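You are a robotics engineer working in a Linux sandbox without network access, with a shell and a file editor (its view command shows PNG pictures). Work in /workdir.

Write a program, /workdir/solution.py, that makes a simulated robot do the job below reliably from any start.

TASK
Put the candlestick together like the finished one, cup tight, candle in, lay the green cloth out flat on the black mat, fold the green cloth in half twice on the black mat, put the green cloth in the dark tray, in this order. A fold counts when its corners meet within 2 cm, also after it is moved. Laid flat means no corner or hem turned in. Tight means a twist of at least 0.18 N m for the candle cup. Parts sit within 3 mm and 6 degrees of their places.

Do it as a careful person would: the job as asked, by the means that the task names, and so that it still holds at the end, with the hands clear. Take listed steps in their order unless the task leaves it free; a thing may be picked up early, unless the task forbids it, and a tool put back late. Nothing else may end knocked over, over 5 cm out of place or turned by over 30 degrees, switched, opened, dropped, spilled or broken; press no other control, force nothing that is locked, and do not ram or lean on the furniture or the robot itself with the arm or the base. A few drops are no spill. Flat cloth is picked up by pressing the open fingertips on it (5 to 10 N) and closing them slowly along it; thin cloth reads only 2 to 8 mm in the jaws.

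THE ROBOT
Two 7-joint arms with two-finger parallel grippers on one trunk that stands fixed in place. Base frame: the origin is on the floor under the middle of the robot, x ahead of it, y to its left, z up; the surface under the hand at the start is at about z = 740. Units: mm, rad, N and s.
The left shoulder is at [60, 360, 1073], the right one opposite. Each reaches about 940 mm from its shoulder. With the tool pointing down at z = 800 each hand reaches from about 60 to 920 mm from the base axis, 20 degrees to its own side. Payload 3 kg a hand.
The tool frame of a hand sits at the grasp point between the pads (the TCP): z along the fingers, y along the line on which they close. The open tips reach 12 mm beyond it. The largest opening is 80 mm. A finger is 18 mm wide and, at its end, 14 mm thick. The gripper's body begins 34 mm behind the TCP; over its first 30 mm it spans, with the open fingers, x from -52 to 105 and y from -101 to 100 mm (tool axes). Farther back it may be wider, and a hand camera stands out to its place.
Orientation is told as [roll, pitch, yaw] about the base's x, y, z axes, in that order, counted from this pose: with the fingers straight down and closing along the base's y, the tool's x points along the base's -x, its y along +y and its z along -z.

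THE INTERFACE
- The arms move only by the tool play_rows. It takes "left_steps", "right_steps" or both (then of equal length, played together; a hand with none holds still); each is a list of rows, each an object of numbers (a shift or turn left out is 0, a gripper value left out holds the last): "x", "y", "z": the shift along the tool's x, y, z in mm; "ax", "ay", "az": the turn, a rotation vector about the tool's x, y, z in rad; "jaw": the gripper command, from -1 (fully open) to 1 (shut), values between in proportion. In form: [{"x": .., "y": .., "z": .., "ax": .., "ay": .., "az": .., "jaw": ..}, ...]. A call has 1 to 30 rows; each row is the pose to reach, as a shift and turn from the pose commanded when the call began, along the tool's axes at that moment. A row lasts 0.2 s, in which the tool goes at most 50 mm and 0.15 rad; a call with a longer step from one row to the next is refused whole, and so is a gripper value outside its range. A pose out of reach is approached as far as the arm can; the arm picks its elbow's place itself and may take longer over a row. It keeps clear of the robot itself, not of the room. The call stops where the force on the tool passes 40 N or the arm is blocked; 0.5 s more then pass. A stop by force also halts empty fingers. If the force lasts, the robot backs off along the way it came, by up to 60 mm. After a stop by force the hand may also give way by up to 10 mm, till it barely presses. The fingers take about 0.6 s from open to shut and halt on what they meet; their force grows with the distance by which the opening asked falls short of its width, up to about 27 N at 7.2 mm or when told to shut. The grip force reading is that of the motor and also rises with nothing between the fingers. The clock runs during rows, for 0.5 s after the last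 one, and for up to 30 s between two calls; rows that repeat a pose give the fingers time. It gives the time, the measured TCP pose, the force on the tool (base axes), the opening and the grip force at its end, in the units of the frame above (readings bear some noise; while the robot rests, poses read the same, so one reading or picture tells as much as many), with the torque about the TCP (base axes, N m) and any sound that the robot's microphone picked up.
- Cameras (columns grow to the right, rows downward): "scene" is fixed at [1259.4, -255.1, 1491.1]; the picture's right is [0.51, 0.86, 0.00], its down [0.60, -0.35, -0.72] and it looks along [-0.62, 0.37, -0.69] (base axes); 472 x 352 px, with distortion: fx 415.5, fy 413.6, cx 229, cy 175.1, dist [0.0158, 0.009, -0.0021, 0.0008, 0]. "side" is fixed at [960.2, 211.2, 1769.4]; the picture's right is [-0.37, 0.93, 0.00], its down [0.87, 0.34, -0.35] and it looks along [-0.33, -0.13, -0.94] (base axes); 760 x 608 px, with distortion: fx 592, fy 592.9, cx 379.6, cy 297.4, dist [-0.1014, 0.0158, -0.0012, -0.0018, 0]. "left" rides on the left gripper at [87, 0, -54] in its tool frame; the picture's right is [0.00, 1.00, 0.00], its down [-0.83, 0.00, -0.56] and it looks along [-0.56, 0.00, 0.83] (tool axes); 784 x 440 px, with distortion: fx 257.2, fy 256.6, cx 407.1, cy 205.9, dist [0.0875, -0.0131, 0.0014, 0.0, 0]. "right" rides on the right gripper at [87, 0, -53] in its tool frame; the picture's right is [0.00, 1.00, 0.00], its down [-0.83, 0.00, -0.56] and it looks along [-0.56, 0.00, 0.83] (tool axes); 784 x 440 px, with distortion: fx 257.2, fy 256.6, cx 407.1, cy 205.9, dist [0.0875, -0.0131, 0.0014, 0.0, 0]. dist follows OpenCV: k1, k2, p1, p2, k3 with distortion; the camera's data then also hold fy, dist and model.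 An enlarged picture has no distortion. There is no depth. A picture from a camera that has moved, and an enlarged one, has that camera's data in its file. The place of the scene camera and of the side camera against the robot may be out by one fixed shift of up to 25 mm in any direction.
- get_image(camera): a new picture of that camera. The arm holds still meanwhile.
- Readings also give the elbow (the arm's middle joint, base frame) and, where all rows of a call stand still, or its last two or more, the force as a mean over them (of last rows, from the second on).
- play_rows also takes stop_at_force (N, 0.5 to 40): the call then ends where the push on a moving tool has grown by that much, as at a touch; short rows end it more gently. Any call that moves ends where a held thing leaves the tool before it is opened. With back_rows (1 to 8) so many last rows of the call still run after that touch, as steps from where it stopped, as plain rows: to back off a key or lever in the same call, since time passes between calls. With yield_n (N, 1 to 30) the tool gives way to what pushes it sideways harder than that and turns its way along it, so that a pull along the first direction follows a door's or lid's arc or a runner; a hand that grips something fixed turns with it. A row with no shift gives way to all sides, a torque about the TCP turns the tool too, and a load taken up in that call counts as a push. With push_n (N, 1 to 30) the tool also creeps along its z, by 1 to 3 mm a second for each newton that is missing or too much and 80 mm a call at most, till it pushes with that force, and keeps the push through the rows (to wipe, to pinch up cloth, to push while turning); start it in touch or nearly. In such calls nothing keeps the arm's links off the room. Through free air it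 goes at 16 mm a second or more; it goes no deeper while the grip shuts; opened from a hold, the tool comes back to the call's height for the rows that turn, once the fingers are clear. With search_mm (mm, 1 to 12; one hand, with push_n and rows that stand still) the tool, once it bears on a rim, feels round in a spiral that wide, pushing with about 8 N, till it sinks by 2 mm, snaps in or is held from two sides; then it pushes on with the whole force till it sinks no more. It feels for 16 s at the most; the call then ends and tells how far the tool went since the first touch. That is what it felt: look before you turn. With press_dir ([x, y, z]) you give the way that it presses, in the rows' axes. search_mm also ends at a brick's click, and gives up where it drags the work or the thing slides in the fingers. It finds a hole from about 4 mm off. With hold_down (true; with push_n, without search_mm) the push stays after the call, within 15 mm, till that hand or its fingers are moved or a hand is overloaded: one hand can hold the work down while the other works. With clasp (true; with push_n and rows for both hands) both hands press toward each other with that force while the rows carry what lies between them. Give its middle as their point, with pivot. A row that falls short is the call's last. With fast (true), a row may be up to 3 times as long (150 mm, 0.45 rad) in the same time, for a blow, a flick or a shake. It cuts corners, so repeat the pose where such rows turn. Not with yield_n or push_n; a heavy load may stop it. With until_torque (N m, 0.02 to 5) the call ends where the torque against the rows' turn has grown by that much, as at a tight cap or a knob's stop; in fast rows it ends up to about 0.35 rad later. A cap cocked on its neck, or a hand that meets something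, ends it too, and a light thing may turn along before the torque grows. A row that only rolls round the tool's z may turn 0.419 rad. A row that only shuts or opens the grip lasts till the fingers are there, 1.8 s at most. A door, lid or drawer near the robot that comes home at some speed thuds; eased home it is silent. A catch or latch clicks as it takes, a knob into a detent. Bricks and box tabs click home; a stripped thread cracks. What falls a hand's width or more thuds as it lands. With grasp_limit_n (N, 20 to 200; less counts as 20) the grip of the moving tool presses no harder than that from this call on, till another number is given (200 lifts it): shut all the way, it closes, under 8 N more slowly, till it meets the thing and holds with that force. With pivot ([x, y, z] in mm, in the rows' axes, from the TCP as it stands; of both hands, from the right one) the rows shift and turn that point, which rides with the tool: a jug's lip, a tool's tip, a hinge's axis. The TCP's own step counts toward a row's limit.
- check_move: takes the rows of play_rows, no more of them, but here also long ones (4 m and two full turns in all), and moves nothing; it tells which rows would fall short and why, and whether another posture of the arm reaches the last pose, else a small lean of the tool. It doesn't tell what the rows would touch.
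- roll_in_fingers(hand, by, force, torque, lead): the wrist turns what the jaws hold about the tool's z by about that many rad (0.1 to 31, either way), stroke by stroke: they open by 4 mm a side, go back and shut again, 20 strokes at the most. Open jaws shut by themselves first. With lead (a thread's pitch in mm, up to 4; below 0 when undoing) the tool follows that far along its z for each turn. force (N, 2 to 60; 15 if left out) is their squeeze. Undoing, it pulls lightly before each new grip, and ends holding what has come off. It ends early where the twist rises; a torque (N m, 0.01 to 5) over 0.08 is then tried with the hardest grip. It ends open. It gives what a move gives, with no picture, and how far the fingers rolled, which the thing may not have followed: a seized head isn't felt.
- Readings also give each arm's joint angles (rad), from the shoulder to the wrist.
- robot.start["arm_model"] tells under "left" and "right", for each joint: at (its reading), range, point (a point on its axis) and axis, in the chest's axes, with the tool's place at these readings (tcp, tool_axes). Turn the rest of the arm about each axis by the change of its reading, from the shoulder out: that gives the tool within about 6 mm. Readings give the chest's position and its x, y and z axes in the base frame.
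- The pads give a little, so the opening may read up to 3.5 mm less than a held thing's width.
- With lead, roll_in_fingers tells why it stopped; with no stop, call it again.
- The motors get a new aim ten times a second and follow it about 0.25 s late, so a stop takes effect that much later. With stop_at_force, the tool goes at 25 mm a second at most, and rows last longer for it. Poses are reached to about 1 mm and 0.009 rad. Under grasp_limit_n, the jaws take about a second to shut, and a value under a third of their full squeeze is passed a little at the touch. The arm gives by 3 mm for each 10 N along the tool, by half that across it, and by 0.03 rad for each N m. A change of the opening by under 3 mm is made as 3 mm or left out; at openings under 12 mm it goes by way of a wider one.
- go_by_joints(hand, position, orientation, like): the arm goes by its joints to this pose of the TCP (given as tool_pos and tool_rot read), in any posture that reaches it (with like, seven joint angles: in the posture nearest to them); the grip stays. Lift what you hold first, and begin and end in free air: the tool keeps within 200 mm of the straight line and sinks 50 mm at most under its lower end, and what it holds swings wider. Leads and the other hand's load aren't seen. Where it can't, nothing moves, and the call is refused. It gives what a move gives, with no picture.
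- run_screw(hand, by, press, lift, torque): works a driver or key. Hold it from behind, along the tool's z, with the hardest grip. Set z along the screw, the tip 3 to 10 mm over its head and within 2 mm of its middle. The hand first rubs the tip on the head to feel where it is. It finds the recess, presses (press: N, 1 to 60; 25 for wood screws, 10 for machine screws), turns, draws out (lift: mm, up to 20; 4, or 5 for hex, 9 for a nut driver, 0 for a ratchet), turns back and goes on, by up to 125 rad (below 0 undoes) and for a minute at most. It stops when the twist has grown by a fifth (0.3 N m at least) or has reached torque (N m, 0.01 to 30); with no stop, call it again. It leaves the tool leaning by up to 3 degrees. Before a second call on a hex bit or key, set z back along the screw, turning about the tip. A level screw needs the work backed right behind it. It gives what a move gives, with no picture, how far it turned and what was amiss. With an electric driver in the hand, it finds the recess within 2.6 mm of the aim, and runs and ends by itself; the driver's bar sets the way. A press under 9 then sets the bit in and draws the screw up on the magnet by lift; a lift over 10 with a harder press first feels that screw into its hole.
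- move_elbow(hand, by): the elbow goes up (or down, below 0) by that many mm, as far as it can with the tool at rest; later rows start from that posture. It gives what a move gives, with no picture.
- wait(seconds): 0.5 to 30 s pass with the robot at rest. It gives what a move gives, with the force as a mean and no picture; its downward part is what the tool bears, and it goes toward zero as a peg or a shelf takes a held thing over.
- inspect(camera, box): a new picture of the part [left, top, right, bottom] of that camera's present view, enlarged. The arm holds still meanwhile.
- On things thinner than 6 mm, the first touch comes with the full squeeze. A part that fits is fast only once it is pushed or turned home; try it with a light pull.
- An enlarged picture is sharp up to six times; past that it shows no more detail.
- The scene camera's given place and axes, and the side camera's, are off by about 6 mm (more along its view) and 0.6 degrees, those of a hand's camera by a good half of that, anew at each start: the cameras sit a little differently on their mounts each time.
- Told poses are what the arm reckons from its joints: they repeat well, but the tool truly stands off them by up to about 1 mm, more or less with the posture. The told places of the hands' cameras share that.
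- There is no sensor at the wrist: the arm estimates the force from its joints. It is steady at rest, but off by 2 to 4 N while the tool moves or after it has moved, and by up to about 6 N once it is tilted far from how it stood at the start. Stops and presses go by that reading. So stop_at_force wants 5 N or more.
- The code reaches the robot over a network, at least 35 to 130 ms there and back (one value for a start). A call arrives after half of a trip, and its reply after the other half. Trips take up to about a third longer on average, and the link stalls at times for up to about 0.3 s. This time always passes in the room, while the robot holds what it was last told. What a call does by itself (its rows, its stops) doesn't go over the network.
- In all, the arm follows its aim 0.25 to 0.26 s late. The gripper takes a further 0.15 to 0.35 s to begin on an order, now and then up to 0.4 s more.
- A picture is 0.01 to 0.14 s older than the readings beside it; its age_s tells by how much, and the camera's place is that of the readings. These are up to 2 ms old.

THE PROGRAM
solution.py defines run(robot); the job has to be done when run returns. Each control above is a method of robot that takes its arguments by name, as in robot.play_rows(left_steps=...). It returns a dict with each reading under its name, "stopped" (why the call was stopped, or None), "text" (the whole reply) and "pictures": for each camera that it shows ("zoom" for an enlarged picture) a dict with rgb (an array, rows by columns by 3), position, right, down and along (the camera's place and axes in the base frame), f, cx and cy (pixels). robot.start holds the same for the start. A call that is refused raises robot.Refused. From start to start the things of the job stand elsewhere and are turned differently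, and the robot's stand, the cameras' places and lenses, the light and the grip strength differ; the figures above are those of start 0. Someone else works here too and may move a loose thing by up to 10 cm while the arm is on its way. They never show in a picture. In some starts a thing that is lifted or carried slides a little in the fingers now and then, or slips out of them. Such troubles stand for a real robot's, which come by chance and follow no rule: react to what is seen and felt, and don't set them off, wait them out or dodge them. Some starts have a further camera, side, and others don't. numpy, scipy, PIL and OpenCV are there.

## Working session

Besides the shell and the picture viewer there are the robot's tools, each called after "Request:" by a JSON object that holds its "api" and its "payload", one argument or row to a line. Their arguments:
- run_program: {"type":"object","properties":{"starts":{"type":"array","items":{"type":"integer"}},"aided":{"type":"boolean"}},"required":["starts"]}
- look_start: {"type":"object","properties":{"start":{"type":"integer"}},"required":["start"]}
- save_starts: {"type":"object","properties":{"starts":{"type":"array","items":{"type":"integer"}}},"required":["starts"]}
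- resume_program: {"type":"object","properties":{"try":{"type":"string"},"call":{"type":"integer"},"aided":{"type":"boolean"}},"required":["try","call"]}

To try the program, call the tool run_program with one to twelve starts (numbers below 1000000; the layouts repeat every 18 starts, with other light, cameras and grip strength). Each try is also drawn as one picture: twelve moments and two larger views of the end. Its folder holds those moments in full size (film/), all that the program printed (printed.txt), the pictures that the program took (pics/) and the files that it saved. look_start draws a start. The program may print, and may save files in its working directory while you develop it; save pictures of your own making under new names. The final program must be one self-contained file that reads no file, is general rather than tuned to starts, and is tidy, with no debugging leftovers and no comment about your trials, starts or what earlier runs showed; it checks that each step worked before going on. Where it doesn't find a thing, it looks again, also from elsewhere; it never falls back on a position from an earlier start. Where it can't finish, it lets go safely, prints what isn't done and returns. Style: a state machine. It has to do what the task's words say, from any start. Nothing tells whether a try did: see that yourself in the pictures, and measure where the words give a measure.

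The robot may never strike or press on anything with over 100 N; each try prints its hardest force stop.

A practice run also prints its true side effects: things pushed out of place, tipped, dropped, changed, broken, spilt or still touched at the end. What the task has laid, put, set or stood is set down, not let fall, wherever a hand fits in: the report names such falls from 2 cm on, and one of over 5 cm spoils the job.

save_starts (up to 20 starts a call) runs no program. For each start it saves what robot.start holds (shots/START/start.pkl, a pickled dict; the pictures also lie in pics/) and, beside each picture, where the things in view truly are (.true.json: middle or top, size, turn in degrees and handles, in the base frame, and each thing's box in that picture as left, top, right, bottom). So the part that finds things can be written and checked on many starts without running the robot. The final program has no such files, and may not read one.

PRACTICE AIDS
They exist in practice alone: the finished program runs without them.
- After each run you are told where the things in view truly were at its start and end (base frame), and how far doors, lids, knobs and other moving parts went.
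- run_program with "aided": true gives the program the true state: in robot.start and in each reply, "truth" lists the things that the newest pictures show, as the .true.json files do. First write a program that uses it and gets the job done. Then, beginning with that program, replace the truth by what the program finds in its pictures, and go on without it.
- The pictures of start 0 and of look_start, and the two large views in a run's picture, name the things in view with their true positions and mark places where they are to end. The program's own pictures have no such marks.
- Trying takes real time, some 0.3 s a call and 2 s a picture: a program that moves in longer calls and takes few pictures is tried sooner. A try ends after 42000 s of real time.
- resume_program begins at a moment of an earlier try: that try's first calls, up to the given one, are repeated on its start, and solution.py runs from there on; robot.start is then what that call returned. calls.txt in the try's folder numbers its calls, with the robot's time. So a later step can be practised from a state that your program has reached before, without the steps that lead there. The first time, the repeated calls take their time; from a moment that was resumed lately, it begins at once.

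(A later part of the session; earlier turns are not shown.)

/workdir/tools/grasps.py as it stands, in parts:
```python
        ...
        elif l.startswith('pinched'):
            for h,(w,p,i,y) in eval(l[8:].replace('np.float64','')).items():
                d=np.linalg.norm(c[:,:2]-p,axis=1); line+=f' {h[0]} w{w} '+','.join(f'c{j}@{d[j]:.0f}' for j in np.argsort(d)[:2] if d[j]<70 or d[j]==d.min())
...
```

Request:
{"api": "run_program", "payload": {
  "starts": [0,1,2,3,4,5,6,7,8,10,12,13],
  "aided": true
}}

```text
start 0: the program ran to its end; ended at 681 s after 493 calls; force stops 0; side effects: none; picture: runs/014_start0/film.png
truly, at the start (base frame, mm): candlestick foot middle [786.0, -171.0, 810.0], turned -88.0 degrees; brass ball middle [637.0, -140.0, 753.0], turned -65.0 degrees; brass stem middle [710.0, -231.0, 765.0], turned -103.0 degrees; brass collar middle [877.0, -162.0, 748.0], turned -92.0 degrees; drip pan middle [631.0, -229.0, 748.0], turned -99.0 degrees; red candle middle [869.0, -250.0, 790.0], turned -60.0 degrees; candle cup middle [701.0, -284.0, 758.0], turned 167.0 degrees; green cloth middle [759.0, 109.0, 764.0], its own corners [[753.0, 122.0, 743.0], [726.0, 14.0, 744.0], [723.0, 123.0, 762.0], [767.0, 234.0, 743.0]], 20% lying open; black mat top [760.0, 90.0, 742.0], turned -90.0 degrees; dark tray top [755.0, 400.0, 745.0], turned -90.0 degrees; mallet rest middle [700.0, -382.0, 768.0], turned -90.0 degrees; mallet rest middle [700.0, -438.0, 768.0], turned -90.0 degrees; gong post middle [850.0, -382.0, 857.0], turned -90.0 degrees; red crest middle [772.0, -410.0, 771.0], turned -90.0 degrees; gong post middle [850.0, -438.0, 857.0], turned -90.0 degrees; drilled parts block middle [775.0, -410.0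, 751.0], turned -90.0 degrees
truly, at the end (base frame, mm): candlestick foot middle [614.0, -388.0, 810.0], turned 123.0 degrees; brass ball middle [613.0, -387.0, 781.0], turned 147.0 degrees; brass stem middle [614.0, -388.0, 819.0], turned -34.0 degrees; brass collar middle [614.0, -388.0, 852.0], turned 134.0 degrees; drip pan middle [614.0, -388.0, 868.0], turned -37.0 degrees; red candle middle [614.0, -388.0, 935.0], turned -54.0 degrees; candle cup middle [614.0, -388.0, 889.0], turned -7.0 degrees; green cloth middle [759.0, 109.0, 764.0], its own corners [[753.0, 122.0, 743.0], [726.0, 14.0, 744.0], [723.0, 123.0, 762.0], [767.0, 234.0, 743.0]], 20% lying open; black mat top [760.0, 90.0, 742.0], turned -90.0 degrees; dark tray top [755.0, 400.0, 745.0], turned -90.0 degrees; mallet rest middle [700.0, -382.0, 768.0], turned -90.0 degrees; gong post middle [850.0, -382.0, 857.0], turned -90.0 degrees; red crest middle [772.0, -410.0, 771.0], turned -90.0 degrees; mallet rest middle [700.0, -438.0, 768.0], turned -90.0 degrees; gong post middle [850.0, -438.0, 857.0], turned -90.0 degrees; dark tray middle [755.0, 400.0, 752.0], turned -90.0 degrees
SETBACK the stem slipped out of the fingers
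SETBACK the collar slipped out of the fingers
SETBACK the candle slipped out of the fingers
0 True 671.0

start 1: the program ran to its end; ended at 578 s after 403 calls; force stops 1, the hardest at 40 N; side effects: none; picture: runs/014_start1/film.png
truly, at the start (base frame, mm): candlestick foot middle [778.0, -172.0, 810.0], turned -103.0 degrees; brass ball middle [650.0, -143.0, 753.0], turned -101.0 degrees; brass stem middle [687.0, -214.0, 765.0], turned -78.0 degrees; brass collar middle [905.0, -156.0, 748.0], turned -72.0 degrees; drip pan middle [618.0, -211.0, 748.0], turned -103.0 degrees; red candle middle [770.0, -260.0, 790.0], turned -84.0 degrees; candle cup middle [784.0, -311.0, 758.0], turned -156.0 degrees; green cloth middle [759.0, 109.0, 764.0], its own corners [[753.0, 122.0, 743.0], [726.0, 15.0, 744.0], [723.0, 123.0, 762.0], [767.0, 234.0, 743.0]], 20% lying open; black mat top [760.0, 90.0, 742.0], turned -90.0 degrees; dark tray top [755.0, 400.0, 745.0], turned -90.0 degrees; mallet rest middle [700.0, -382.0, 768.0], turned -90.0 degrees; gong post middle [850.0, -382.0, 857.0], turned -90.0 degrees; mallet rest middle [700.0, -438.0, 768.0], turned -90.0 degrees; red crest middle [772.0, -410.0, 771.0], turned -90.0 degrees; gong post middle [850.0, -438.0, 857.0], turned -90.0 degrees; drilled parts block middle [775.0, -410.0, 751.0], turned -90.0 degrees
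truly, at the end (base frame, mm): candlestick foot middle [600.0, -354.0, 810.0], turned 37.0 degrees; brass ball middle [600.0, -353.0, 781.0], turned 39.0 degrees; brass stem middle [600.0, -353.0, 819.0], turned 29.0 degrees; brass collar middle [600.0, -353.0, 852.0], turned 93.0 degrees; drip pan middle [600.0, -353.0, 868.0], turned 65.0 degrees; red candle middle [600.0, -354.0, 935.0], turned -84.0 degrees; candle cup middle [600.0, -354.0, 889.0], turned -138.0 degrees; green cloth middle [759.0, 109.0, 764.0], its own corners [[753.0, 122.0, 743.0], [726.0, 15.0, 744.0], [723.0, 123.0, 762.0], [767.0, 234.0, 743.0]], 20% lying open; black mat top [760.0, 90.0, 742.0], turned -90.0 degrees; dark tray top [755.0, 400.0, 745.0], turned -90.0 degrees; mallet rest middle [705.0, -379.0, 768.0], turned -91.0 degrees; gong post middle [855.0, -382.0, 857.0], turned -91.0 degrees; dark tray middle [755.0, 400.0, 752.0], turned -90.0 degrees; mallet rest middle [704.0, -435.0, 768.0], turned -91.0 degrees; red crest middle [776.0, -408.0, 771.0], turned -91.0 degrees; gong post middle [853.0, -438.0, 857.0], turned -91.0 degrees
SETBACK the foot is not where it was
1 True 570.7

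start 2: the program ran to its end; ended at 627 s after 456 calls; force stops 0; side effects: none; picture: runs/014_start2/film.png
truly, at the start (base frame, mm): candlestick foot middle [761.0, -153.0, 810.0], turned -91.0 degrees; brass ball middle [630.0, -135.0, 753.0], turned -76.0 degrees; brass stem middle [751.0, -245.0, 765.0], turned -60.0 degrees; brass collar middle [903.0, -138.0, 748.0], turned -90.0 degrees; drip pan middle [645.0, -265.0, 748.0], turned -109.0 degrees; red candle middle [841.0, -257.0, 790.0], turned -95.0 degrees; candle cup middle [920.0, -277.0, 758.0], turned -178.0 degrees; green cloth middle [759.0, 109.0, 764.0], its own corners [[753.0, 122.0, 743.0], [726.0, 14.0, 744.0], [723.0, 123.0, 762.0], [767.0, 234.0, 743.0]], 20% lying open; black mat top [760.0, 90.0, 742.0], turned -90.0 degrees; dark tray top [755.0, 400.0, 745.0], turned -90.0 degrees; gong post middle [850.0, -382.0, 857.0], turned -90.0 degrees; mallet rest middle [700.0, -382.0, 768.0], turned -90.0 degrees; gong post middle [850.0, -438.0, 857.0], turned -90.0 degrees; dark tray middle [755.0, 400.0, 752.0], turned -90.0 degrees; red crest middle [772.0, -410.0, 771.0], turned -90.0 degrees; mallet rest middle [700.0, -438.0, 768.0], turned -90.0 degrees
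truly, at the end (base frame, mm): candlestick foot middle [631.0, -394.0, 810.0], turned 138.0 degrees; brass ball middle [632.0, -394.0, 781.0], turned 148.0 degrees; brass stem middle [631.0, -394.0, 819.0], turned 170.0 degrees; brass collar middle [631.0, -394.0, 852.0], turned 168.0 degrees; drip pan middle [631.0, -395.0, 868.0], turned -171.0 degrees; red candle middle [632.0, -395.0, 935.0], turned -95.0 degrees; candle cup middle [631.0, -394.0, 889.0], turned -107.0 degrees; green cloth middle [759.0, 109.0, 764.0], its own corners [[753.0, 122.0, 743.0], [726.0, 14.0, 744.0], [723.0, 123.0, 762.0], [767.0, 234.0, 743.0]], 20% lying open; black mat top [760.0, 90.0, 742.0], turned -90.0 degrees; dark tray top [755.0, 400.0, 745.0], turned -90.0 degrees; gong post middle [853.0, -383.0, 857.0], turned -90.0 degrees; mallet rest middle [702.0, -384.0, 768.0], turned -90.0 degrees; gong post middle [853.0, -439.0, 857.0], turned -90.0 degrees; red crest middle [775.0, -411.0, 771.0], turned -90.0 degrees; mallet rest middle [703.0, -439.0, 768.0], turned -90.0 degrees; dark tray middle [755.0, 400.0, 752.0], turned -90.0 degrees
2 True 620.9

start 3: the program ran to its end; ended at 500 s after 377 calls; force stops 0; side effects: none; picture: runs/014_start3/film.png
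truly, at the start (base frame, mm): candlestick foot middle [750.0, -54.0, 810.0], turned -89.0 degrees; brass ball middle [649.0, -52.0, 753.0], turned -109.0 degrees; brass stem middle [724.0, -203.0, 765.0], turned -60.0 degrees; brass collar middle [846.0, -50.0, 748.0], turned -106.0 degrees; drip pan middle [632.0, -159.0, 748.0], turned -112.0 degrees; red candle middle [894.0, -57.0, 790.0], turned -68.0 degrees; candle cup middle [754.0, -148.0, 758.0], turned -166.0 degrees; green cloth middle [759.0, 209.0, 764.0], its own corners [[753.0, 222.0, 743.0], [726.0, 114.0, 744.0], [723.0, 223.0, 762.0], [767.0, 334.0, 743.0]], 20% lying open; black mat top [760.0, 190.0, 742.0], turned -90.0 degrees; dark tray top [755.0, 500.0, 745.0], turned -90.0 degrees; gong post middle [850.0, -282.0, 857.0], turned -90.0 degrees; mallet rest middle [700.0, -282.0, 768.0], turned -90.0 degrees; gong post middle [850.0, -338.0, 857.0], turned -90.0 degrees; red crest middle [772.0, -310.0, 771.0], turned -90.0 degrees; mallet rest middle [700.0, -338.0, 768.0], turned -90.0 degrees; dark tray middle [755.0, 500.0, 752.0], turned -90.0 degrees
truly, at the end (base frame, mm): candlestick foot middle [633.0, -294.0, 810.0], turned 120.0 degrees; brass ball middle [633.0, -294.0, 781.0], turned 103.0 degrees; brass stem middle [633.0, -294.0, 819.0], turned 150.0 degrees; brass collar middle [633.0, -294.0, 852.0], turned 112.0 degrees; drip pan middle [633.0, -294.0, 868.0], turned 97.0 degrees; red candle middle [633.0, -295.0, 935.0], turned -68.0 degrees; candle cup middle [633.0, -294.0, 889.0], turned -35.0 degrees; green cloth middle [759.0, 209.0, 764.0], its own corners [[753.0, 222.0, 743.0], [726.0, 114.0, 744.0], [723.0, 223.0, 762.0], [767.0, 334.0, 743.0]], 20%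 lying open; black mat top [760.0, 190.0, 742.0], turned -90.0 degrees; dark tray top [755.0, 500.0, 745.0], turned -90.0 degrees; gong post middle [854.0, -283.0, 857.0], turned -90.0 degrees; mallet rest middle [704.0, -283.0, 768.0], turned -90.0 degrees; gong post middle [854.0, -339.0, 857.0], turned -90.0 degrees; red crest middle [776.0, -311.0, 771.0], turned -90.0 degrees; mallet rest middle [704.0, -338.0, 768.0], turned -90.0 degrees; dark tray middle [755.0, 500.0, 752.0], turned -90.0 degrees
SETBACK the foot is not where it was
SETBACK the fingers missed the cup
3 True 489.6

start 4: the program ran to its end; ended at 508 s after 383 calls; force stops 0; side effects: none; picture: runs/014_start4/film.png
truly, at the start (base frame, mm): candlestick foot middle [802.0, -175.0, 810.0], turned -93.0 degrees; brass ball middle [597.0, -134.0, 753.0], turned -108.0 degrees; brass stem middle [730.0, -310.0, 765.0], turned -113.0 degrees; brass collar middle [882.0, -125.0, 748.0], turned -80.0 degrees; drip pan middle [675.0, -161.0, 748.0], turned -59.0 degrees; red candle middle [907.0, -193.0, 790.0], turned -119.0 degrees; candle cup middle [805.0, -271.0, 758.0], turned -169.0 degrees; green cloth middle [759.0, 109.0, 764.0], its own corners [[753.0, 122.0, 743.0], [726.0, 14.0, 744.0], [723.0, 123.0, 762.0], [767.0, 234.0, 743.0]], 20% lying open; black mat top [760.0, 90.0, 742.0], turned -90.0 degrees; dark tray top [755.0, 400.0, 745.0], turned -90.0 degrees; dark tray middle [755.0, 400.0, 752.0], turned -90.0 degrees; mallet rest middle [700.0, -382.0, 768.0], turned -90.0 degrees; mallet rest middle [700.0, -438.0, 768.0], turned -90.0 degrees; gong post middle [850.0, -382.0, 857.0], turned -90.0 degrees; red crest middle [772.0, -410.0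, 771.0], turned -90.0 degrees; gong post middle [850.0, -438.0, 857.0], turned -90.0 degrees
truly, at the end (base frame, mm): candlestick foot middle [631.0, -397.0, 810.0], turned -142.0 degrees; brass ball middle [631.0, -397.0, 781.0], turned -156.0 degrees; brass stem middle [631.0, -397.0, 819.0], turned -160.0 degrees; brass collar middle [631.0, -397.0, 852.0], turned -119.0 degrees; drip pan middle [631.0, -397.0, 868.0], turned 12.0 degrees; red candle middle [631.0, -396.0, 935.0], turned -119.0 degrees; candle cup middle [631.0, -397.0, 889.0], turned 173.0 degrees; green cloth middle [759.0, 109.0, 764.0], its own corners [[753.0, 122.0, 743.0], [726.0, 14.0, 744.0], [723.0, 123.0, 762.0], [767.0, 234.0, 743.0]], 20% lying open; black mat top [760.0, 90.0, 742.0], turned -90.0 degrees; dark tray top [755.0, 400.0, 745.0], turned -90.0 degrees; gong post middle [852.0, -383.0, 857.0], turned -90.0 degrees; mallet rest middle [702.0, -383.0, 768.0], turned -90.0 degrees; gong post middle [852.0, -439.0, 857.0], turned -90.0 degrees; red crest middle [774.0, -411.0, 771.0], turned -90.0 degrees; mallet rest middle [702.0, -439.0, 768.0], turned -90.0 degrees; dark tray middle [755.0, 400.0, 752.0], turned -90.0 degrees
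4 True 498.2

start 5: the program ran to its end; ended at 744 s after 536 calls; force stops 1, the hardest at 40 N; side effects: none; picture: runs/014_start5/film.png
truly, at the start (base frame, mm): candlestick foot middle [792.0, -161.0, 810.0], turned -88.0 degrees; brass ball middle [597.0, -129.0, 753.0], turned -91.0 degrees; brass stem middle [744.0, -265.0, 765.0], turned -63.0 degrees; brass collar middle [886.0, -165.0, 748.0], turned -97.0 degrees; drip pan middle [641.0, -238.0, 748.0], turned -123.0 degrees; red candle middle [935.0, -218.0, 790.0], turned -104.0 degrees; candle cup middle [819.0, -266.0, 758.0], turned -153.0 degrees; green cloth middle [759.0, 109.0, 764.0], its own corners [[753.0, 122.0, 743.0], [726.0, 14.0, 744.0], [723.0, 123.0, 762.0], [767.0, 234.0, 743.0]], 20% lying open; black mat top [760.0, 90.0, 742.0], turned -90.0 degrees; dark tray top [755.0, 400.0, 745.0], turned -90.0 degrees; mallet rest middle [700.0, -382.0, 768.0], turned -90.0 degrees; gong post middle [850.0, -382.0, 857.0], turned -90.0 degrees; mallet rest middle [700.0, -438.0, 768.0], turned -90.0 degrees; red crest middle [772.0, -410.0, 771.0], turned -90.0 degrees; gong post middle [850.0, -438.0, 857.0], turned -90.0 degrees; drilled parts block middle [775.0, -410.0, 751.0], turned -90.0 degrees
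truly, at the end (base frame, mm): candlestick foot middle [601.0, -343.0, 810.0], turned 7.0 degrees; brass ball middle [601.0, -343.0, 781.0], turned -108.0 degrees; brass stem middle [601.0, -343.0, 819.0], turned 36.0 degrees; brass collar middle [601.0, -343.0, 852.0], turned 0.0 degrees; drip pan middle [601.0, -343.0, 868.0], turned -127.0 degrees; red candle middle [602.0, -342.0, 935.0], turned -104.0 degrees; candle cup middle [601.0, -343.0, 889.0], turned -91.0 degrees; green cloth middle [759.0, 109.0, 764.0], its own corners [[753.0, 122.0, 743.0], [726.0, 14.0, 744.0], [723.0, 123.0, 762.0], [767.0, 234.0, 743.0]], 20% lying open; black mat top [760.0, 90.0, 742.0], turned -90.0 degrees; dark tray top [755.0, 400.0, 745.0], turned -90.0 degrees; mallet rest middle [722.0, -365.0, 768.0], turned -96.0 degrees; dark tray middle [755.0, 400.0, 752.0], turned -90.0 degrees; gong post middle [871.0, -381.0, 857.0], turned -96.0 degrees; mallet rest middle [716.0, -420.0, 768.0], turned -96.0 degrees; red crest middle [791.0, -400.0, 771.0], turned -96.0 degrees; gong post middle [865.0, -437.0, 857.0], turned -96.0 degrees
SETBACK the foot is not where it was
5 True 734.4

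start 6: the program ran to its end; ended at 560 s after 404 calls; force stops 0; side effects: none; picture: runs/014_start6/film.png
truly, at the start (base frame, mm): candlestick foot middle [776.0, -167.0, 810.0], turned -98.0 degrees; brass ball middle [605.0, -139.0, 753.0], turned -121.0 degrees; brass stem middle [718.0, -300.0, 765.0], turned -96.0 degrees; brass collar middle [921.0, -166.0, 748.0], turned -104.0 degrees; drip pan middle [635.0, -209.0, 748.0], turned -96.0 degrees; red candle middle [770.0, -255.0, 790.0], turned -113.0 degrees; candle cup middle [700.0, -254.0, 758.0], turned -177.0 degrees; green cloth middle [759.0, 109.0, 764.0], its own corners [[753.0, 122.0, 743.0], [726.0, 14.0, 744.0], [723.0, 123.0, 762.0], [767.0, 234.0, 743.0]], 20% lying open; black mat top [760.0, 90.0, 742.0], turned -90.0 degrees; dark tray top [755.0, 400.0, 745.0], turned -90.0 degrees; mallet rest middle [700.0, -382.0, 768.0], turned -90.0 degrees; mallet rest middle [700.0, -438.0, 768.0], turned -90.0 degrees; red crest middle [772.0, -410.0, 771.0], turned -90.0 degrees; gong post middle [850.0, -382.0, 857.0], turned -90.0 degrees; drilled parts block middle [775.0, -410.0, 751.0], turned -90.0 degrees; gong post middle [850.0, -438.0, 857.0], turned -90.0 degrees
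truly, at the end (base frame, mm): candlestick foot middle [628.0, -391.0, 810.0], turned -48.0 degrees; brass ball middle [628.0, -390.0, 781.0], turned -81.0 degrees; brass stem middle [628.0, -391.0, 819.0], turned -47.0 degrees; brass collar middle [628.0, -391.0, 852.0], turned -54.0 degrees; drip pan middle [628.0, -390.0, 868.0], turned -129.0 degrees; red candle middle [628.0, -391.0, 935.0], turned -113.0 degrees; candle cup middle [628.0, -391.0, 889.0], turned -79.0 degrees; green cloth middle [759.0, 109.0, 764.0], its own corners [[753.0, 122.0, 743.0], [726.0, 14.0, 744.0], [723.0, 123.0, 762.0], [767.0, 234.0, 743.0]], 20% lying open; black mat top [760.0, 90.0, 742.0], turned -90.0 degrees; dark tray top [755.0, 400.0, 745.0], turned -90.0 degrees; gong post middle [851.0, -382.0, 857.0], turned -90.0 degrees; mallet rest middle [701.0, -383.0, 768.0], turned -90.0 degrees; gong post middle [851.0, -438.0, 857.0], turned -90.0 degrees; red crest middle [773.0, -410.0, 771.0], turned -90.0 degrees; mallet rest middle [701.0, -438.0, 768.0], turned -90.0 degrees; dark tray middle [755.0, 400.0, 752.0], turned -90.0 degrees
SETBACK the foot is not where it was
6 True 552.7

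start 7: the program ran to its end; ended at 691 s after 484 calls; force stops 0; side effects: none; picture: runs/014_start7/film.png
truly, at the start (base frame, mm): candlestick foot middle [788.0, -171.0, 810.0], turned -104.0 degrees; brass ball middle [604.0, -146.0, 753.0], turned -73.0 degrees; brass stem middle [658.0, -173.0, 765.0], turned -86.0 degrees; brass collar middle [881.0, -145.0, 748.0], turned -109.0 degrees; drip pan middle [611.0, -259.0, 748.0], turned -108.0 degrees; red candle middle [929.0, -175.0, 790.0], turned -50.0 degrees; candle cup middle [768.0, -292.0, 758.0], turned -173.0 degrees; green cloth middle [759.0, 109.0, 764.0], its own corners [[753.0, 122.0, 743.0], [726.0, 14.0, 744.0], [723.0, 123.0, 762.0], [767.0, 234.0, 743.0]], 20% lying open; black mat top [760.0, 90.0, 742.0], turned -90.0 degrees; dark tray top [755.0, 400.0, 745.0], turned -90.0 degrees; mallet rest middle [700.0, -382.0, 768.0], turned -90.0 degrees; gong post middle [850.0, -382.0, 857.0], turned -90.0 degrees; mallet rest middle [700.0, -438.0, 768.0], turned -90.0 degrees; red crest middle [772.0, -410.0, 771.0], turned -90.0 degrees; gong post middle [850.0, -438.0, 857.0], turned -90.0 degrees; drilled parts block middle [775.0, -410.0, 751.0], turned -90.0 degrees
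truly, at the end (base frame, mm): candlestick foot middle [628.0, -391.0, 810.0], turned -34.0 degrees; brass ball middle [629.0, -391.0, 781.0], turned -2.0 degrees; brass stem middle [628.0, -391.0, 819.0], turned 116.0 degrees; brass collar middle [629.0, -391.0, 852.0], turned -28.0 degrees; drip pan middle [629.0, -391.0, 868.0], turned 139.0 degrees; red candle middle [929.0, -175.0, 790.0], turned -50.0 degrees; candle cup middle [628.0, -391.0, 889.0], turned 102.0 degrees; green cloth middle [759.0, 109.0, 764.0], its own corners [[753.0, 122.0, 743.0], [726.0, 14.0, 744.0], [723.0, 123.0, 762.0], [767.0, 234.0, 743.0]], 20% lying open; black mat top [760.0, 90.0, 742.0], turned -90.0 degrees; dark tray top [755.0, 400.0, 745.0], turned -90.0 degrees; gong post middle [850.0, -382.0, 857.0], turned -90.0 degrees; mallet rest middle [700.0, -382.0, 768.0], turned -90.0 degrees; gong post middle [850.0, -438.0, 857.0], turned -90.0 degrees; red crest middle [772.0, -410.0, 771.0], turned -90.0 degrees; mallet rest middle [700.0, -438.0, 768.0], turned -90.0 degrees; dark tray middle [755.0, 400.0, 752.0], turned -90.0 degrees
SETBACK the foot is not where it was
SETBACK the candle is not where it was
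SETBACK the candle is not where it was
SETBACK the candle is not where it was
SETBACK the candle is not where it was
SETBACK the candle is not where it was
7 False 680.1

start 8: the program ran to its end; ended at 621 s after 462 calls; force stops 0; side effects: none; picture: runs/014_start8/film.png
truly, at the start (base frame, mm): candlestick foot middle [783.0, -178.0, 810.0], turned -88.0 degrees; brass ball middle [670.0, -135.0, 753.0], turned -76.0 degrees; brass stem middle [682.0, -235.0, 765.0], turned -89.0 degrees; brass collar middle [867.0, -145.0, 748.0], turned -85.0 degrees; drip pan middle [607.0, -235.0, 748.0], turned -105.0 degrees; red candle middle [861.0, -258.0, 790.0], turned -101.0 degrees; candle cup middle [692.0, -297.0, 758.0], turned -163.0 degrees; green cloth middle [759.0, 109.0, 764.0], its own corners [[753.0, 122.0, 743.0], [726.0, 14.0, 744.0], [723.0, 123.0, 762.0], [767.0, 234.0, 743.0]], 20% lying open; black mat top [760.0, 90.0, 742.0], turned -90.0 degrees; dark tray top [755.0, 400.0, 745.0], turned -90.0 degrees; mallet rest middle [700.0, -382.0, 768.0], turned -90.0 degrees; gong post middle [850.0, -382.0, 857.0], turned -90.0 degrees; mallet rest middle [700.0, -438.0, 768.0], turned -90.0 degrees; gong post middle [850.0, -438.0, 857.0], turned -90.0 degrees; red crest middle [772.0, -410.0, 771.0], turned -90.0 degrees; dark tray middle [755.0, 400.0, 752.0], turned -90.0 degrees
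truly, at the end (base frame, mm): candlestick foot middle [631.0, -395.0, 810.0], turned 133.0 degrees; brass ball middle [631.0, -395.0, 781.0], turned 144.0 degrees; brass stem middle [631.0, -395.0, 819.0], turned 132.0 degrees; brass collar middle [631.0, -395.0, 852.0], turned 144.0 degrees; drip pan middle [631.0, -395.0, 868.0], turned 118.0 degrees; red candle middle [631.0, -395.0, 935.0], turned -102.0 degrees; candle cup middle [631.0, -395.0, 889.0], turned 139.0 degrees; green cloth middle [759.0, 109.0, 764.0], its own corners [[753.0, 122.0, 743.0], [726.0, 14.0, 744.0], [723.0, 123.0, 762.0], [767.0, 234.0, 743.0]], 20% lying open; black mat top [760.0, 90.0, 742.0], turned -90.0 degrees; dark tray top [755.0, 400.0, 745.0], turned -90.0 degrees; gong post middle [856.0, -383.0, 857.0], turned -89.0 degrees; mallet rest middle [706.0, -386.0, 768.0], turned -89.0 degrees; gong post middle [856.0, -439.0, 857.0], turned -89.0 degrees; red crest middle [778.0, -412.0, 771.0], turned -89.0 degrees; mallet rest middle [707.0, -441.0, 768.0], turned -89.0 degrees; dark tray middle [755.0, 400.0, 752.0], turned -90.0 degrees
8 True 613.4

start 10: the program ran to its end; ended at 546 s after 406 calls; force stops 0; side effects: none; picture: runs/014_start10/film.png
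truly, at the start (base frame, mm): candlestick foot middle [795.0, -171.0, 810.0], turned -98.0 degrees; brass ball middle [695.0, -153.0, 753.0], turned -121.0 degrees; brass stem middle [716.0, -269.0, 765.0], turned -54.0 degrees; brass collar middle [907.0, -149.0, 748.0], turned -98.0 degrees; drip pan middle [631.0, -262.0, 748.0], turned -104.0 degrees; red candle middle [909.0, -249.0, 790.0], turned -89.0 degrees; candle cup middle [810.0, -291.0, 758.0], turned 163.0 degrees; green cloth middle [759.0, 109.0, 764.0], its own corners [[753.0, 122.0, 743.0], [726.0, 15.0, 744.0], [723.0, 123.0, 762.0], [767.0, 234.0, 743.0]], 20% lying open; black mat top [760.0, 90.0, 742.0], turned -90.0 degrees; dark tray top [755.0, 400.0, 745.0], turned -90.0 degrees; brass finial middle [655.0, -815.0, 759.0], turned 180.0 degrees; gong beam middle [686.0, -625.0, 749.0], turned -90.0 degrees; dark tray middle [755.0, 400.0, 752.0], turned -90.0 degrees
truly, at the end (base frame, mm): candlestick foot middle [612.0, -381.0, 810.0], turned 142.0 degrees; brass ball middle [612.0, -381.0, 781.0], turned 119.0 degrees; brass stem middle [612.0, -381.0, 819.0], turned -174.0 degrees; brass collar middle [612.0, -381.0, 852.0], turned 154.0 degrees; drip pan middle [612.0, -380.0, 868.0], turned -17.0 degrees; red candle middle [614.0, -380.0, 935.0], turned 97.0 degrees; candle cup middle [612.0, -381.0, 889.0], turned -104.0 degrees; green cloth middle [759.0, 109.0, 764.0], its own corners [[753.0, 122.0, 743.0], [726.0, 15.0, 744.0], [723.0, 123.0, 762.0], [767.0, 234.0, 743.0]], 20% lying open; black mat top [760.0, 90.0, 742.0], turned -90.0 degrees; dark tray top [755.0, 400.0, 745.0], turned -90.0 degrees; mallet rest middle [700.0, -382.0, 768.0], turned -90.0 degrees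; gong post middle [850.0, -382.0, 857.0], turned -90.0 degrees; dark tray middle [755.0, 400.0, 752.0], turned -90.0 degrees; red crest middle [772.0, -410.0, 771.0], turned -90.0 degrees; mallet rest middle [700.0, -438.0, 768.0], turned -90.0 degrees; gong post middle [850.0, -438.0, 857.0], turned -90.0 degrees
10 True 536.0

start 12: the program ran to its end; ended at 411 s after 320 calls; force stops 0; side effects: none; picture: runs/014_start12/film.png
truly, at the start (base frame, mm): candlestick foot middle [766.0, -157.0, 810.0], turned -87.0 degrees; brass ball middle [634.0, -148.0, 753.0], turned -105.0 degrees; brass stem middle [685.0, -225.0, 765.0], turned -117.0 degrees; brass collar middle [865.0, -158.0, 748.0], turned -96.0 degrees; drip pan middle [594.0, -220.0, 748.0], turned -107.0 degrees; red candle middle [857.0, -235.0, 790.0], turned -98.0 degrees; candle cup middle [746.0, -240.0, 758.0], turned 168.0 degrees; green cloth middle [759.0, 109.0, 764.0], its own corners [[753.0, 122.0, 743.0], [726.0, 14.0, 744.0], [723.0, 123.0, 762.0], [767.0, 234.0, 743.0]], 20% lying open; black mat top [760.0, 90.0, 742.0], turned -90.0 degrees; dark tray top [755.0, 400.0, 745.0], turned -90.0 degrees; mallet rest middle [700.0, -382.0, 768.0], turned -90.0 degrees; mallet rest middle [700.0, -438.0, 768.0], turned -90.0 degrees; gong post middle [850.0, -382.0, 857.0], turned -90.0 degrees; red crest middle [772.0, -410.0, 771.0], turned -90.0 degrees; gong post middle [850.0, -438.0, 857.0], turned -90.0 degrees; drilled parts block middle [775.0, -410.0, 751.0], turned -90.0 degrees
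truly, at the end (base frame, mm): candlestick foot middle [618.0, -384.0, 810.0], turned 109.0 degrees; brass ball middle [619.0, -384.0, 781.0], turned 92.0 degrees; brass stem middle [618.0, -384.0, 819.0], turned 84.0 degrees; brass collar middle [618.0, -384.0, 852.0], turned 139.0 degrees; drip pan middle [618.0, -384.0, 868.0], turned 169.0 degrees; red candle middle [619.0, -384.0, 935.0], turned -98.0 degrees; candle cup middle [618.0, -384.0, 889.0], turned -4.0 degrees; green cloth middle [759.0, 109.0, 764.0], its own corners [[753.0, 122.0, 743.0], [726.0, 14.0, 744.0], [723.0, 123.0, 762.0], [767.0, 234.0, 743.0]], 20% lying open; black mat top [760.0, 90.0, 742.0], turned -90.0 degrees; dark tray top [755.0, 400.0, 745.0], turned -90.0 degrees; gong post middle [850.0, -382.0, 857.0], turned -90.0 degrees; mallet rest middle [700.0, -382.0, 768.0], turned -90.0 degrees; red crest middle [772.0, -410.0, 771.0], turned -90.0 degrees; dark tray middle [755.0, 400.0, 752.0], turned -90.0 degrees; gong post middle [850.0, -438.0, 857.0], turned -90.0 degrees; mallet rest middle [700.0, -438.0, 768.0], turned -90.0 degrees
12 True 401.3

start 13: the program ran to its end; ended at 457 s after 337 calls; force stops 0; side effects: none; picture: runs/014_start13/film.png
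truly, at the start (base frame, mm): candlestick foot middle [804.0, -170.0, 810.0], turned -92.0 degrees; brass ball middle [669.0, -159.0, 753.0], turned -75.0 degrees; brass stem middle [671.0, -225.0, 765.0], turned -83.0 degrees; brass collar middle [891.0, -147.0, 748.0], turned -86.0 degrees; drip pan middle [581.0, -137.0, 748.0], turned -91.0 degrees; red candle middle [891.0, -212.0, 790.0], turned -107.0 degrees; candle cup middle [733.0, -297.0, 758.0], turned -171.0 degrees; green cloth middle [759.0, 109.0, 764.0], its own corners [[753.0, 122.0, 743.0], [726.0, 14.0, 744.0], [723.0, 123.0, 762.0], [767.0, 234.0, 743.0]], 20% lying open; black mat top [760.0, 90.0, 742.0], turned -90.0 degrees; dark tray top [755.0, 400.0, 745.0], turned -90.0 degrees; brass finial middle [655.0, -815.0, 759.0], turned 180.0 degrees; brass finial middle [655.0, -880.0, 759.0], turned 180.0 degrees; dark tray middle [755.0, 400.0, 752.0], turned -90.0 degrees; gong beam middle [686.0, -625.0, 749.0], turned -90.0 degrees; mallet stand middle [745.0, -850.0, 752.0], turned -90.0 degrees; small mallet middle [745.0, -850.0, 764.0], turned -90.0 degrees
truly, at the end (base frame, mm): candlestick foot middle [596.0, -371.0, 810.0], turned 164.0 degrees; brass ball middle [596.0, -371.0, 781.0], turned -178.0 degrees; brass stem middle [596.0, -372.0, 819.0], turned -177.0 degrees; brass collar middle [596.0, -371.0, 852.0], turned -175.0 degrees; drip pan middle [596.0, -371.0, 868.0], turned -95.0 degrees; red candle middle [597.0, -371.0, 935.0], turned -108.0 degrees; candle cup middle [596.0, -371.0, 889.0], turned 95.0 degrees; green cloth middle [759.0, 109.0, 764.0], its own corners [[753.0, 122.0, 743.0], [726.0, 14.0, 744.0], [723.0, 123.0, 762.0], [767.0, 234.0,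 743.0]], 20% lying open; black mat top [760.0, 90.0, 742.0], turned -90.0 degrees; dark tray top [755.0, 400.0, 745.0], turned -90.0 degrees; mallet rest middle [700.0, -382.0, 768.0], turned -90.0 degrees; gong post middle [850.0, -382.0, 857.0], turned -90.0 degrees; dark tray middle [755.0, 400.0, 752.0], turned -90.0 degrees; mallet rest middle [700.0, -438.0, 768.0], turned -90.0 degrees; red crest middle [772.0, -410.0, 771.0], turned -90.0 degrees; gong post middle [850.0, -438.0, 857.0], turned -90.0 degrees
SETBACK the foot is not where it was
13 True 447.0
```

```bash
cd /workdir/runs; ls 014_start0; for k in 0 1 2 3 4 5 6 7 8 10 12 13; do echo "== $k"; grep -h "^CAL\|TOPPLED\|CANDLE IN\|Traceback" 014_start$k/log.txt | sed 's/np.float64//g' | cut -c1-190; done
```

```text
calls.txt
film
film.png
log.txt
pics
printed.txt
solution.py
== 0
TOPPLED drip pan 0.0
CAL free 20.0 T [-0.07, 0.15, 0.04, 0.06, 0.02, -0.06] mean 0.023 F [-0.5 -2.2 20.5] grip 26.3 yaw [-88.0, -86.0] [-88.0, -137.0] hand -52 z 896.1
CAL tight 20.0 T [0.2, 0.3, 0.25, 0.27, 0.2, 0.31] mean 0.255 F [ 1.2  0.8 18.9] grip 23.2 yaw [-126.0, 144.0] [-164.0, 105.0] hand -51 z 895.3
CAL tight 28.0 T [0.19, 0.22, 0.27, 0.31, 0.41, 0.38] mean 0.297 F [-2.7 -1.2 26.6] grip 27.3 yaw [-163.0, 105.0] [-164.0, 67.0] hand -51 z 888.4
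CAL tight 12.0 T [0.12, 0.27, 0.19, 0.27, 0.18, 0.37] mean 0.233 F [ 1.6  0.4 12.1] grip 27.0 yaw [-150.0, 80.0] [160.0, 30.0] hand -51 z 888.2
CAL tight 5.0 T [0.21, 0.08, 0.08, 0.22, 0.07, 0.18] mean 0.14 F [ 0.3 -0.5  7.3] grip 27.4 yaw [168.0, 38.0] [123.0, -7.0] hand -51 z 894.4
CANDLE IN True 0.481035977602005 [-0.4  0.3]
== 1
TOPPLED stem 1.5707963267948968
CAL free 20.0 T [-0.02, -0.1, -0.12, -0.05, 0.01, -0.05] mean -0.055 F [-6.4 -1.8 19.4] grip 41.7 yaw [-103.0, -163.0] [-103.0, 146.0] hand -52 z 897.1
CAL tight 20.0 T [0.1, 0.32, 0.32, 0.21, 0.43, 0.32] mean 0.283 F [-0.3 -0.1 20.3] grip 41.9 yaw [-140.0, 56.0] [176.0, 5.0] hand -51 z 900.0
CAL tight 28.0 T [0.22, 0.33, 0.41, 0.45, 0.5, 0.45] mean 0.393 F [ 1.1 -0.3 28.6] grip 41.6 yaw [176.0, 5.0] [137.0, -38.0] hand -51 z 894.8
CAL tight 12.0 T [0.01, 0.18, 0.01, 0.15, 0.13, 0.19] mean 0.112 F [ 1.6 -0.1 10.8] grip 42.1 yaw [137.0, -38.0] [88.0, -87.0] hand -51 z 899.9
CAL tight 5.0 T [0.15, 0.26, -0.11, -0.06, 0.02, -0.08] mean 0.03 F [-0.2 -0.6  5. ] grip 42.2 yaw [88.0, -87.0] [37.0, -138.0] hand -52 z 898.2
CANDLE IN True 0.5958413481712341 [0.3 0.3]
== 2
TOPPLED cup 1.5107963267948965
CAL free 20.0 T [-0.13, 0.08, -0.02, 0.01, 0.04, -0.06] mean -0.013 F [-7.4 -3.1 21.2] grip 26.4 yaw [-90.0, 125.0] [-91.0, 74.0] hand -52 z 896.5
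CAL tight 20.0 T [0.38, 0.19, 0.29, 0.33, 0.29, 0.32] mean 0.3 F [-0.3  2.5 19.5] grip 25.7 yaw [-76.0, 46.0] [-121.0, -4.0] hand -51 z 898.6
CAL tight 28.0 T [0.0, 0.41, 0.53, 0.46, 0.52, 0.37] mean 0.382 F [-1.1 -0.8 28.2] grip 26.4 yaw [-121.0, -4.0] [-158.0, -42.0] hand -50 z 888.5
CAL tight 12.0 T [0.38, 0.03, 0.29, 0.17, 0.18, 0.22] mean 0.212 F [-0.8 -0.2 14.8] grip 25.8 yaw [-142.0, -27.0] [168.0, -78.0] hand -52 z 888.8
CAL tight 5.0 T [0.07, 0.02, 0.15, 0.27, 0.14, -0.01] mean 0.107 F [-0.3 -1.7  5.5] grip 26.0 yaw [-171.0, -56.0] [138.0, -107.0] hand -52 z 894.1
CANDLE IN True 0.6143174767494202 [0.2 0.3]
== 3
CAL free 20.0 T [0.06, -0.03, 0.04, 0.22, -0.07, 0.09] mean 0.052 F [-5.2  4.  18.7] grip 39.0 yaw [-91.0, -89.0] [-92.0, -140.0] hand -51 z 896.5
CAL tight 20.0 T [0.35, 0.58, 0.43, 0.33, 0.33, 0.32] mean 0.39 F [-0.7  0.8 19.1] grip 38.6 yaw [-143.0, 119.0] [176.0, 76.0] hand -51 z 899.2
CAL tight 28.0 T [0.39, 0.19, 0.45, 0.37, 0.47, 0.47] mean 0.39 F [-0.4 -2.2 27.5] grip 39.2 yaw [177.0, 77.0] [148.0, 40.0] hand -50 z 892.0
CAL tight 12.0 T [0.24, 0.29, 0.23, 0.27, 0.35, 0.0] mean 0.23 F [ 2.3  4.1 10.5] grip 38.8 yaw [164.0, 56.0] [160.0, 5.0] hand -52 z 889.0
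CAL tight 5.0 T [0.15, 0.28, 0.14, 0.17, 0.12, 0.15] mean 0.168 F [-2.2 -1.   3.4] grip 39.0 yaw [168.0, 12.0] [120.0, -35.0] hand -51 z 893.6
Traceback (most recent call last):
CANDLE IN True 0.5086010694503784 [-1.1 -0.2]
== 4
TOPPLED collar 0.0
CAL free 20.0 T [0.13, -0.01, 0.12, 0.08, 0.03, 0.16] mean 0.085 F [-3.8 -7.7 19.3] grip 30.1 yaw [-95.0, 2.0] [-95.0, -49.0] hand -51 z 899.0
CAL tight 20.0 T [0.54, 0.15, 0.19, 0.34, 0.36, 0.49] mean 0.345 F [ 0.7 -2.1 19.6] grip 30.4 yaw [-40.0, -44.0] [-74.0, -78.0] hand -50 z 893.4
CAL tight 28.0 T [0.29, 0.36, 0.43, 0.39, 0.33, 0.46] mean 0.377 F [-0.1 -0.3 25.3] grip 26.6 yaw [-71.0, -75.0] [-79.0, -117.0] hand -51 z 888.5
CAL tight 12.0 T [0.24, 0.25, 0.25, 0.41, 0.21, 0.36] mean 0.287 F [ 0.  -1.2 12.8] grip 30.0 yaw [-65.0, -103.0] [-105.0, -151.0] hand -51 z 888.9
CAL tight 5.0 T [0.32, 0.19, 0.19, 0.23, 0.16, 0.25] mean 0.223 F [-0.5 -1.9  4.8] grip 29.7 yaw [-95.0, -141.0] [-142.0, 173.0] hand -52 z 895.5
CANDLE IN True 0.4902345836162567 [-1.1  0.6]
== 5
TOPPLED ball 1.4207963267948966
CAL free 20.0 T [-0.07, -0.01, 0.01, -0.1, 0.05, -0.03] mean -0.025 F [-7.9 -0.8 18.7] grip 36.2 yaw [-88.0, -68.0] [-88.0, -119.0] hand -51 z 896.3
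CAL tight 20.0 T [0.19, 0.43, 0.41, 0.39, 0.37, 0.44] mean 0.372 F [ 2.6 -5.  21.3] grip 31.3 yaw [121.0, 40.0] [91.0, -1.0] hand -51 z 897.7
CAL tight 28.0 T [0.39, 0.4, 0.66, 0.37, 0.4, 0.52] mean 0.457 F [ 1.4 -2.4 27.7] grip 33.0 yaw [95.0, 4.0] [51.0, -41.0] hand -50 z 888.5
CAL tight 12.0 T [0.05, 0.4, 0.17, 0.22, 0.25, 0.13] mean 0.203 F [ 2.9 -3.  10.8] grip 35.5 yaw [75.0, -15.0] [32.0, -66.0] hand -51 z 889.1
CAL tight 5.0 T [0.16, 0.06, 0.17, 0.17, 0.26, 0.26] mean 0.18 F [ 3.7 -1.3  5.8] grip 36.4 yaw [52.0, -46.0] [1.0, -97.0] hand -51 z 895.0
CANDLE IN True 0.5309963226318359 [-0.5  0.6]
== 6
TOPPLED drip pan 0.0
CAL free 20.0 T [-0.12, -0.16, -0.07, 0.0, -0.02, -0.12] mean -0.082 F [-5.6 -1.9 19.1] grip 22.2 yaw [-109.0, 38.0] [-109.0, -7.0] hand -52 z 898.1
CAL tight 20.0 T [0.27, -0.14, 0.24, 0.41, 0.25, 0.22] mean 0.208 F [ 0.3 -0.8 19.2] grip 21.6 yaw [85.0, 61.0] [62.0, 34.0] hand -51 z 889.2
CAL tight 28.0 T [0.34, 0.5, 0.4, 0.54, 0.43, 0.41] mean 0.437 F [-0.9 -3.2 29.8] grip 22.1 yaw [71.0, 43.0] [25.0, -6.0] hand -50 z 888.7
CAL tight 12.0 T [0.16, 0.1, 0.11, 0.09, 0.14, 0.18] mean 0.13 F [ 1.9 -0.3 11.2] grip 22.2 yaw [36.0, 6.0] [-11.0, -43.0] hand -51 z 889.2
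CAL tight 5.0 T [0.09, -0.18, 0.02, 0.15, 0.1, 0.01] mean 0.032 F [-0.1  0.1  3.8] grip 21.8 yaw [-8.0, -39.0] [-48.0, -79.0] hand -52 z 894.7
CANDLE IN True 0.5916823148727417 [-1.   0.4]
== 7
TOPPLED stem 1.5707963267948966
CAL free 20.0 T [-0.02, -0.01, -0.08, -0.1, -0.17, -0.01] mean -0.065 F [-7.5 -2.2 18.2] grip 24.2 yaw [-104.0, 146.0] [-104.0, 96.0] hand -52 z 896.6
CAL tight 20.0 T [0.14, 0.28, 0.29, 0.24, 0.08, 0.34] mean 0.228 F [-1.4 -0.4 18.8] grip 24.7 yaw [103.0, -104.0] [64.0, -149.0] hand -51 z 895.7
CAL tight 28.0 T [0.36, 0.12, 0.55, 0.6, 0.39, 0.21] mean 0.372 F [ 0.5 -1.  26.3] grip 21.7 yaw [70.0, -142.0] [35.0, 173.0] hand -51 z 888.8
CAL tight 12.0 T [0.08, 0.26, 0.33, -0.04, 0.21, 0.33] mean 0.195 F [ 1.3  0.3 13.4] grip 23.9 yaw [51.0, -172.0] [1.0, 138.0] hand -51 z 888.9
CAL tight 5.0 T [0.01, 0.22, -0.02, 0.24, 0.0, 0.01] mean 0.077 F [0.1 0.6 6.3] grip 23.1 yaw [17.0, 154.0] [-34.0, 102.0] hand -52 z 894.6
== 8
TOPPLED cup 1.5107963267948965
CAL free 20.0 T [0.0, 0.0, -0.04, -0.05, -0.05, -0.06] mean -0.033 F [-6.3 -1.7 17. ] grip 43.2 yaw [-86.0, 37.0] [-86.0, -14.0] hand -52 z 896.8
CAL tight 20.0 T [0.29, 0.36, 0.25, 0.42, 0.34, 0.28] mean 0.323 F [-0.3  0.3 19.2] grip 43.2 yaw [-72.0, -45.0] [-114.0, -95.0] hand -51 z 899.8
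CAL tight 28.0 T [0.29, 0.41, 0.42, 0.44, 0.37, 0.62] mean 0.425 F [-2.  -1.9 27.6] grip 42.9 yaw [-114.0, -95.0] [-150.0, -144.0] hand -50 z 896.2
CAL tight 12.0 T [0.22, 0.2, 0.25, 0.16, 0.19, 0.24] mean 0.21 F [-1.2 -0.5 11.9] grip 43.2 yaw [-144.0, -137.0] [166.0, 172.0] hand -51 z 889.4
CAL tight 5.0 T [0.11, 0.13, 0.08, 0.16, 0.1, 0.16] mean 0.123 F [-1.1  0.7  6. ] grip 43.3 yaw [-175.0, -169.0] [133.0, 139.0] hand -52 z 894.1
CANDLE IN True 0.5115652680397034 [-0.7  1. ]
== 10
CAL free 20.0 T [-0.01, 0.09, -0.02, -0.06, 0.02, -0.06] mean -0.007 F [-6.8  3.2 21.5] grip 22.9 yaw [-100.0, 153.0] [-100.0, 101.0] hand -51 z 897.1
CAL tight 20.0 T [0.32, 0.37, 0.29, 0.41, 0.4, 0.28] mean 0.345 F [ 0.8  0.6 18.1] grip 22.6 yaw [-117.0, 41.0] [-150.0, 6.0] hand -51 z 891.6
CAL tight 28.0 T [0.39, 0.42, 0.41, 0.36, 0.45, 0.48] mean 0.418 F [-3.3  2.2 27.3] grip 22.1 yaw [-137.0, 20.0] [-147.0, -31.0] hand -51 z 889.4
CAL tight 12.0 T [0.26, 0.17, 0.22, 0.26, 0.14, 0.26] mean 0.218 F [-1.9  3.7  9.6] grip 22.9 yaw [-130.0, -14.0] [-178.0, -63.0] hand -51 z 889.3
CAL tight 5.0 T [0.13, 0.12, 0.2, -0.06, 0.22, 0.18] mean 0.132 F [1.1 2.4 5.5] grip 22.8 yaw [-168.0, -54.0] [142.0, -104.0] hand -51 z 895.1
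TOPPLED candle 1.5707963267948968
CANDLE IN False 0.41530612111091614 [-2.   0.3]
== 12
CAL free 20.0 T [-0.22, -0.01, -0.05, 0.0, -0.12, -0.06] mean -0.077 F [-5.2  0.6 18.6] grip 26.6 yaw [-87.0, -77.0] [-87.0, -129.0] hand -52 z 896.3
CAL tight 20.0 T [0.19, 0.25, 0.38, 0.23, 0.41, 0.32] mean 0.297 F [ 0.9 -1.1 18.9] grip 25.8 yaw [-135.0, 140.0] [-166.0, 103.0] hand -51 z 896.0
CAL tight 28.0 T [0.16, 0.4, 0.37, 0.29, 0.49, 0.43] mean 0.357 F [ 3.4 -1.7 28.5] grip 26.1 yaw [-159.0, 110.0] [178.0, 66.0] hand -51 z 888.7
CAL tight 12.0 T [0.19, 0.23, 0.2, 0.07, 0.17, 0.07] mean 0.155 F [ 0.2  0.9 12. ] grip 25.8 yaw [-167.0, 81.0] [144.0, 30.0] hand -51 z 889.0
CAL tight 5.0 T [0.07, 0.24, 0.06, 0.0, -0.06, -0.08] mean 0.038 F [-0.3 -0.1  5.1] grip 26.1 yaw [160.0, 47.0] [109.0, -4.0] hand -51 z 893.7
CANDLE IN True 0.5248837471008301 [-1.3  0.3]
== 13
CAL free 20.0 T [-0.02, 0.09, 0.02, -0.03, 0.12, 0.13] mean 0.052 F [-6.1 -2.3 18.7] grip 32.3 yaw [-93.0, -42.0] [-93.0, -93.0] hand -51 z 896.1
CAL tight 20.0 T [0.26, 0.46, 0.38, 0.34, 0.28, 0.22] mean 0.323 F [ 0.8 -1.3 17.6] grip 31.7 yaw [-50.0, -93.0] [-95.0, -144.0] hand -51 z 899.7
CAL tight 28.0 T [0.09, 0.33, 0.58, 0.39, 0.42, 0.27] mean 0.347 F [ 1.3  0.5 24.5] grip 31.7 yaw [-95.0, -144.0] [-120.0, 177.0] hand -51 z 888.9
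CAL tight 12.0 T [0.24, 0.32, 0.11, 0.11, 0.2, 0.24] mean 0.203 F [-0.3 -1.6 12. ] grip 32.3 yaw [-106.0, -170.0] [-151.0, 139.0] hand -51 z 888.8
CAL tight 5.0 T [0.1, 0.19, 0.21, 0.22, 0.23, 0.28] mean 0.205 F [-0.2 -1.2  5.7] grip 31.7 yaw [-147.0, 144.0] [164.0, 95.0] hand -52 z 894.9
CANDLE IN True 0.532010018825531 [-0.6  0.4]
```

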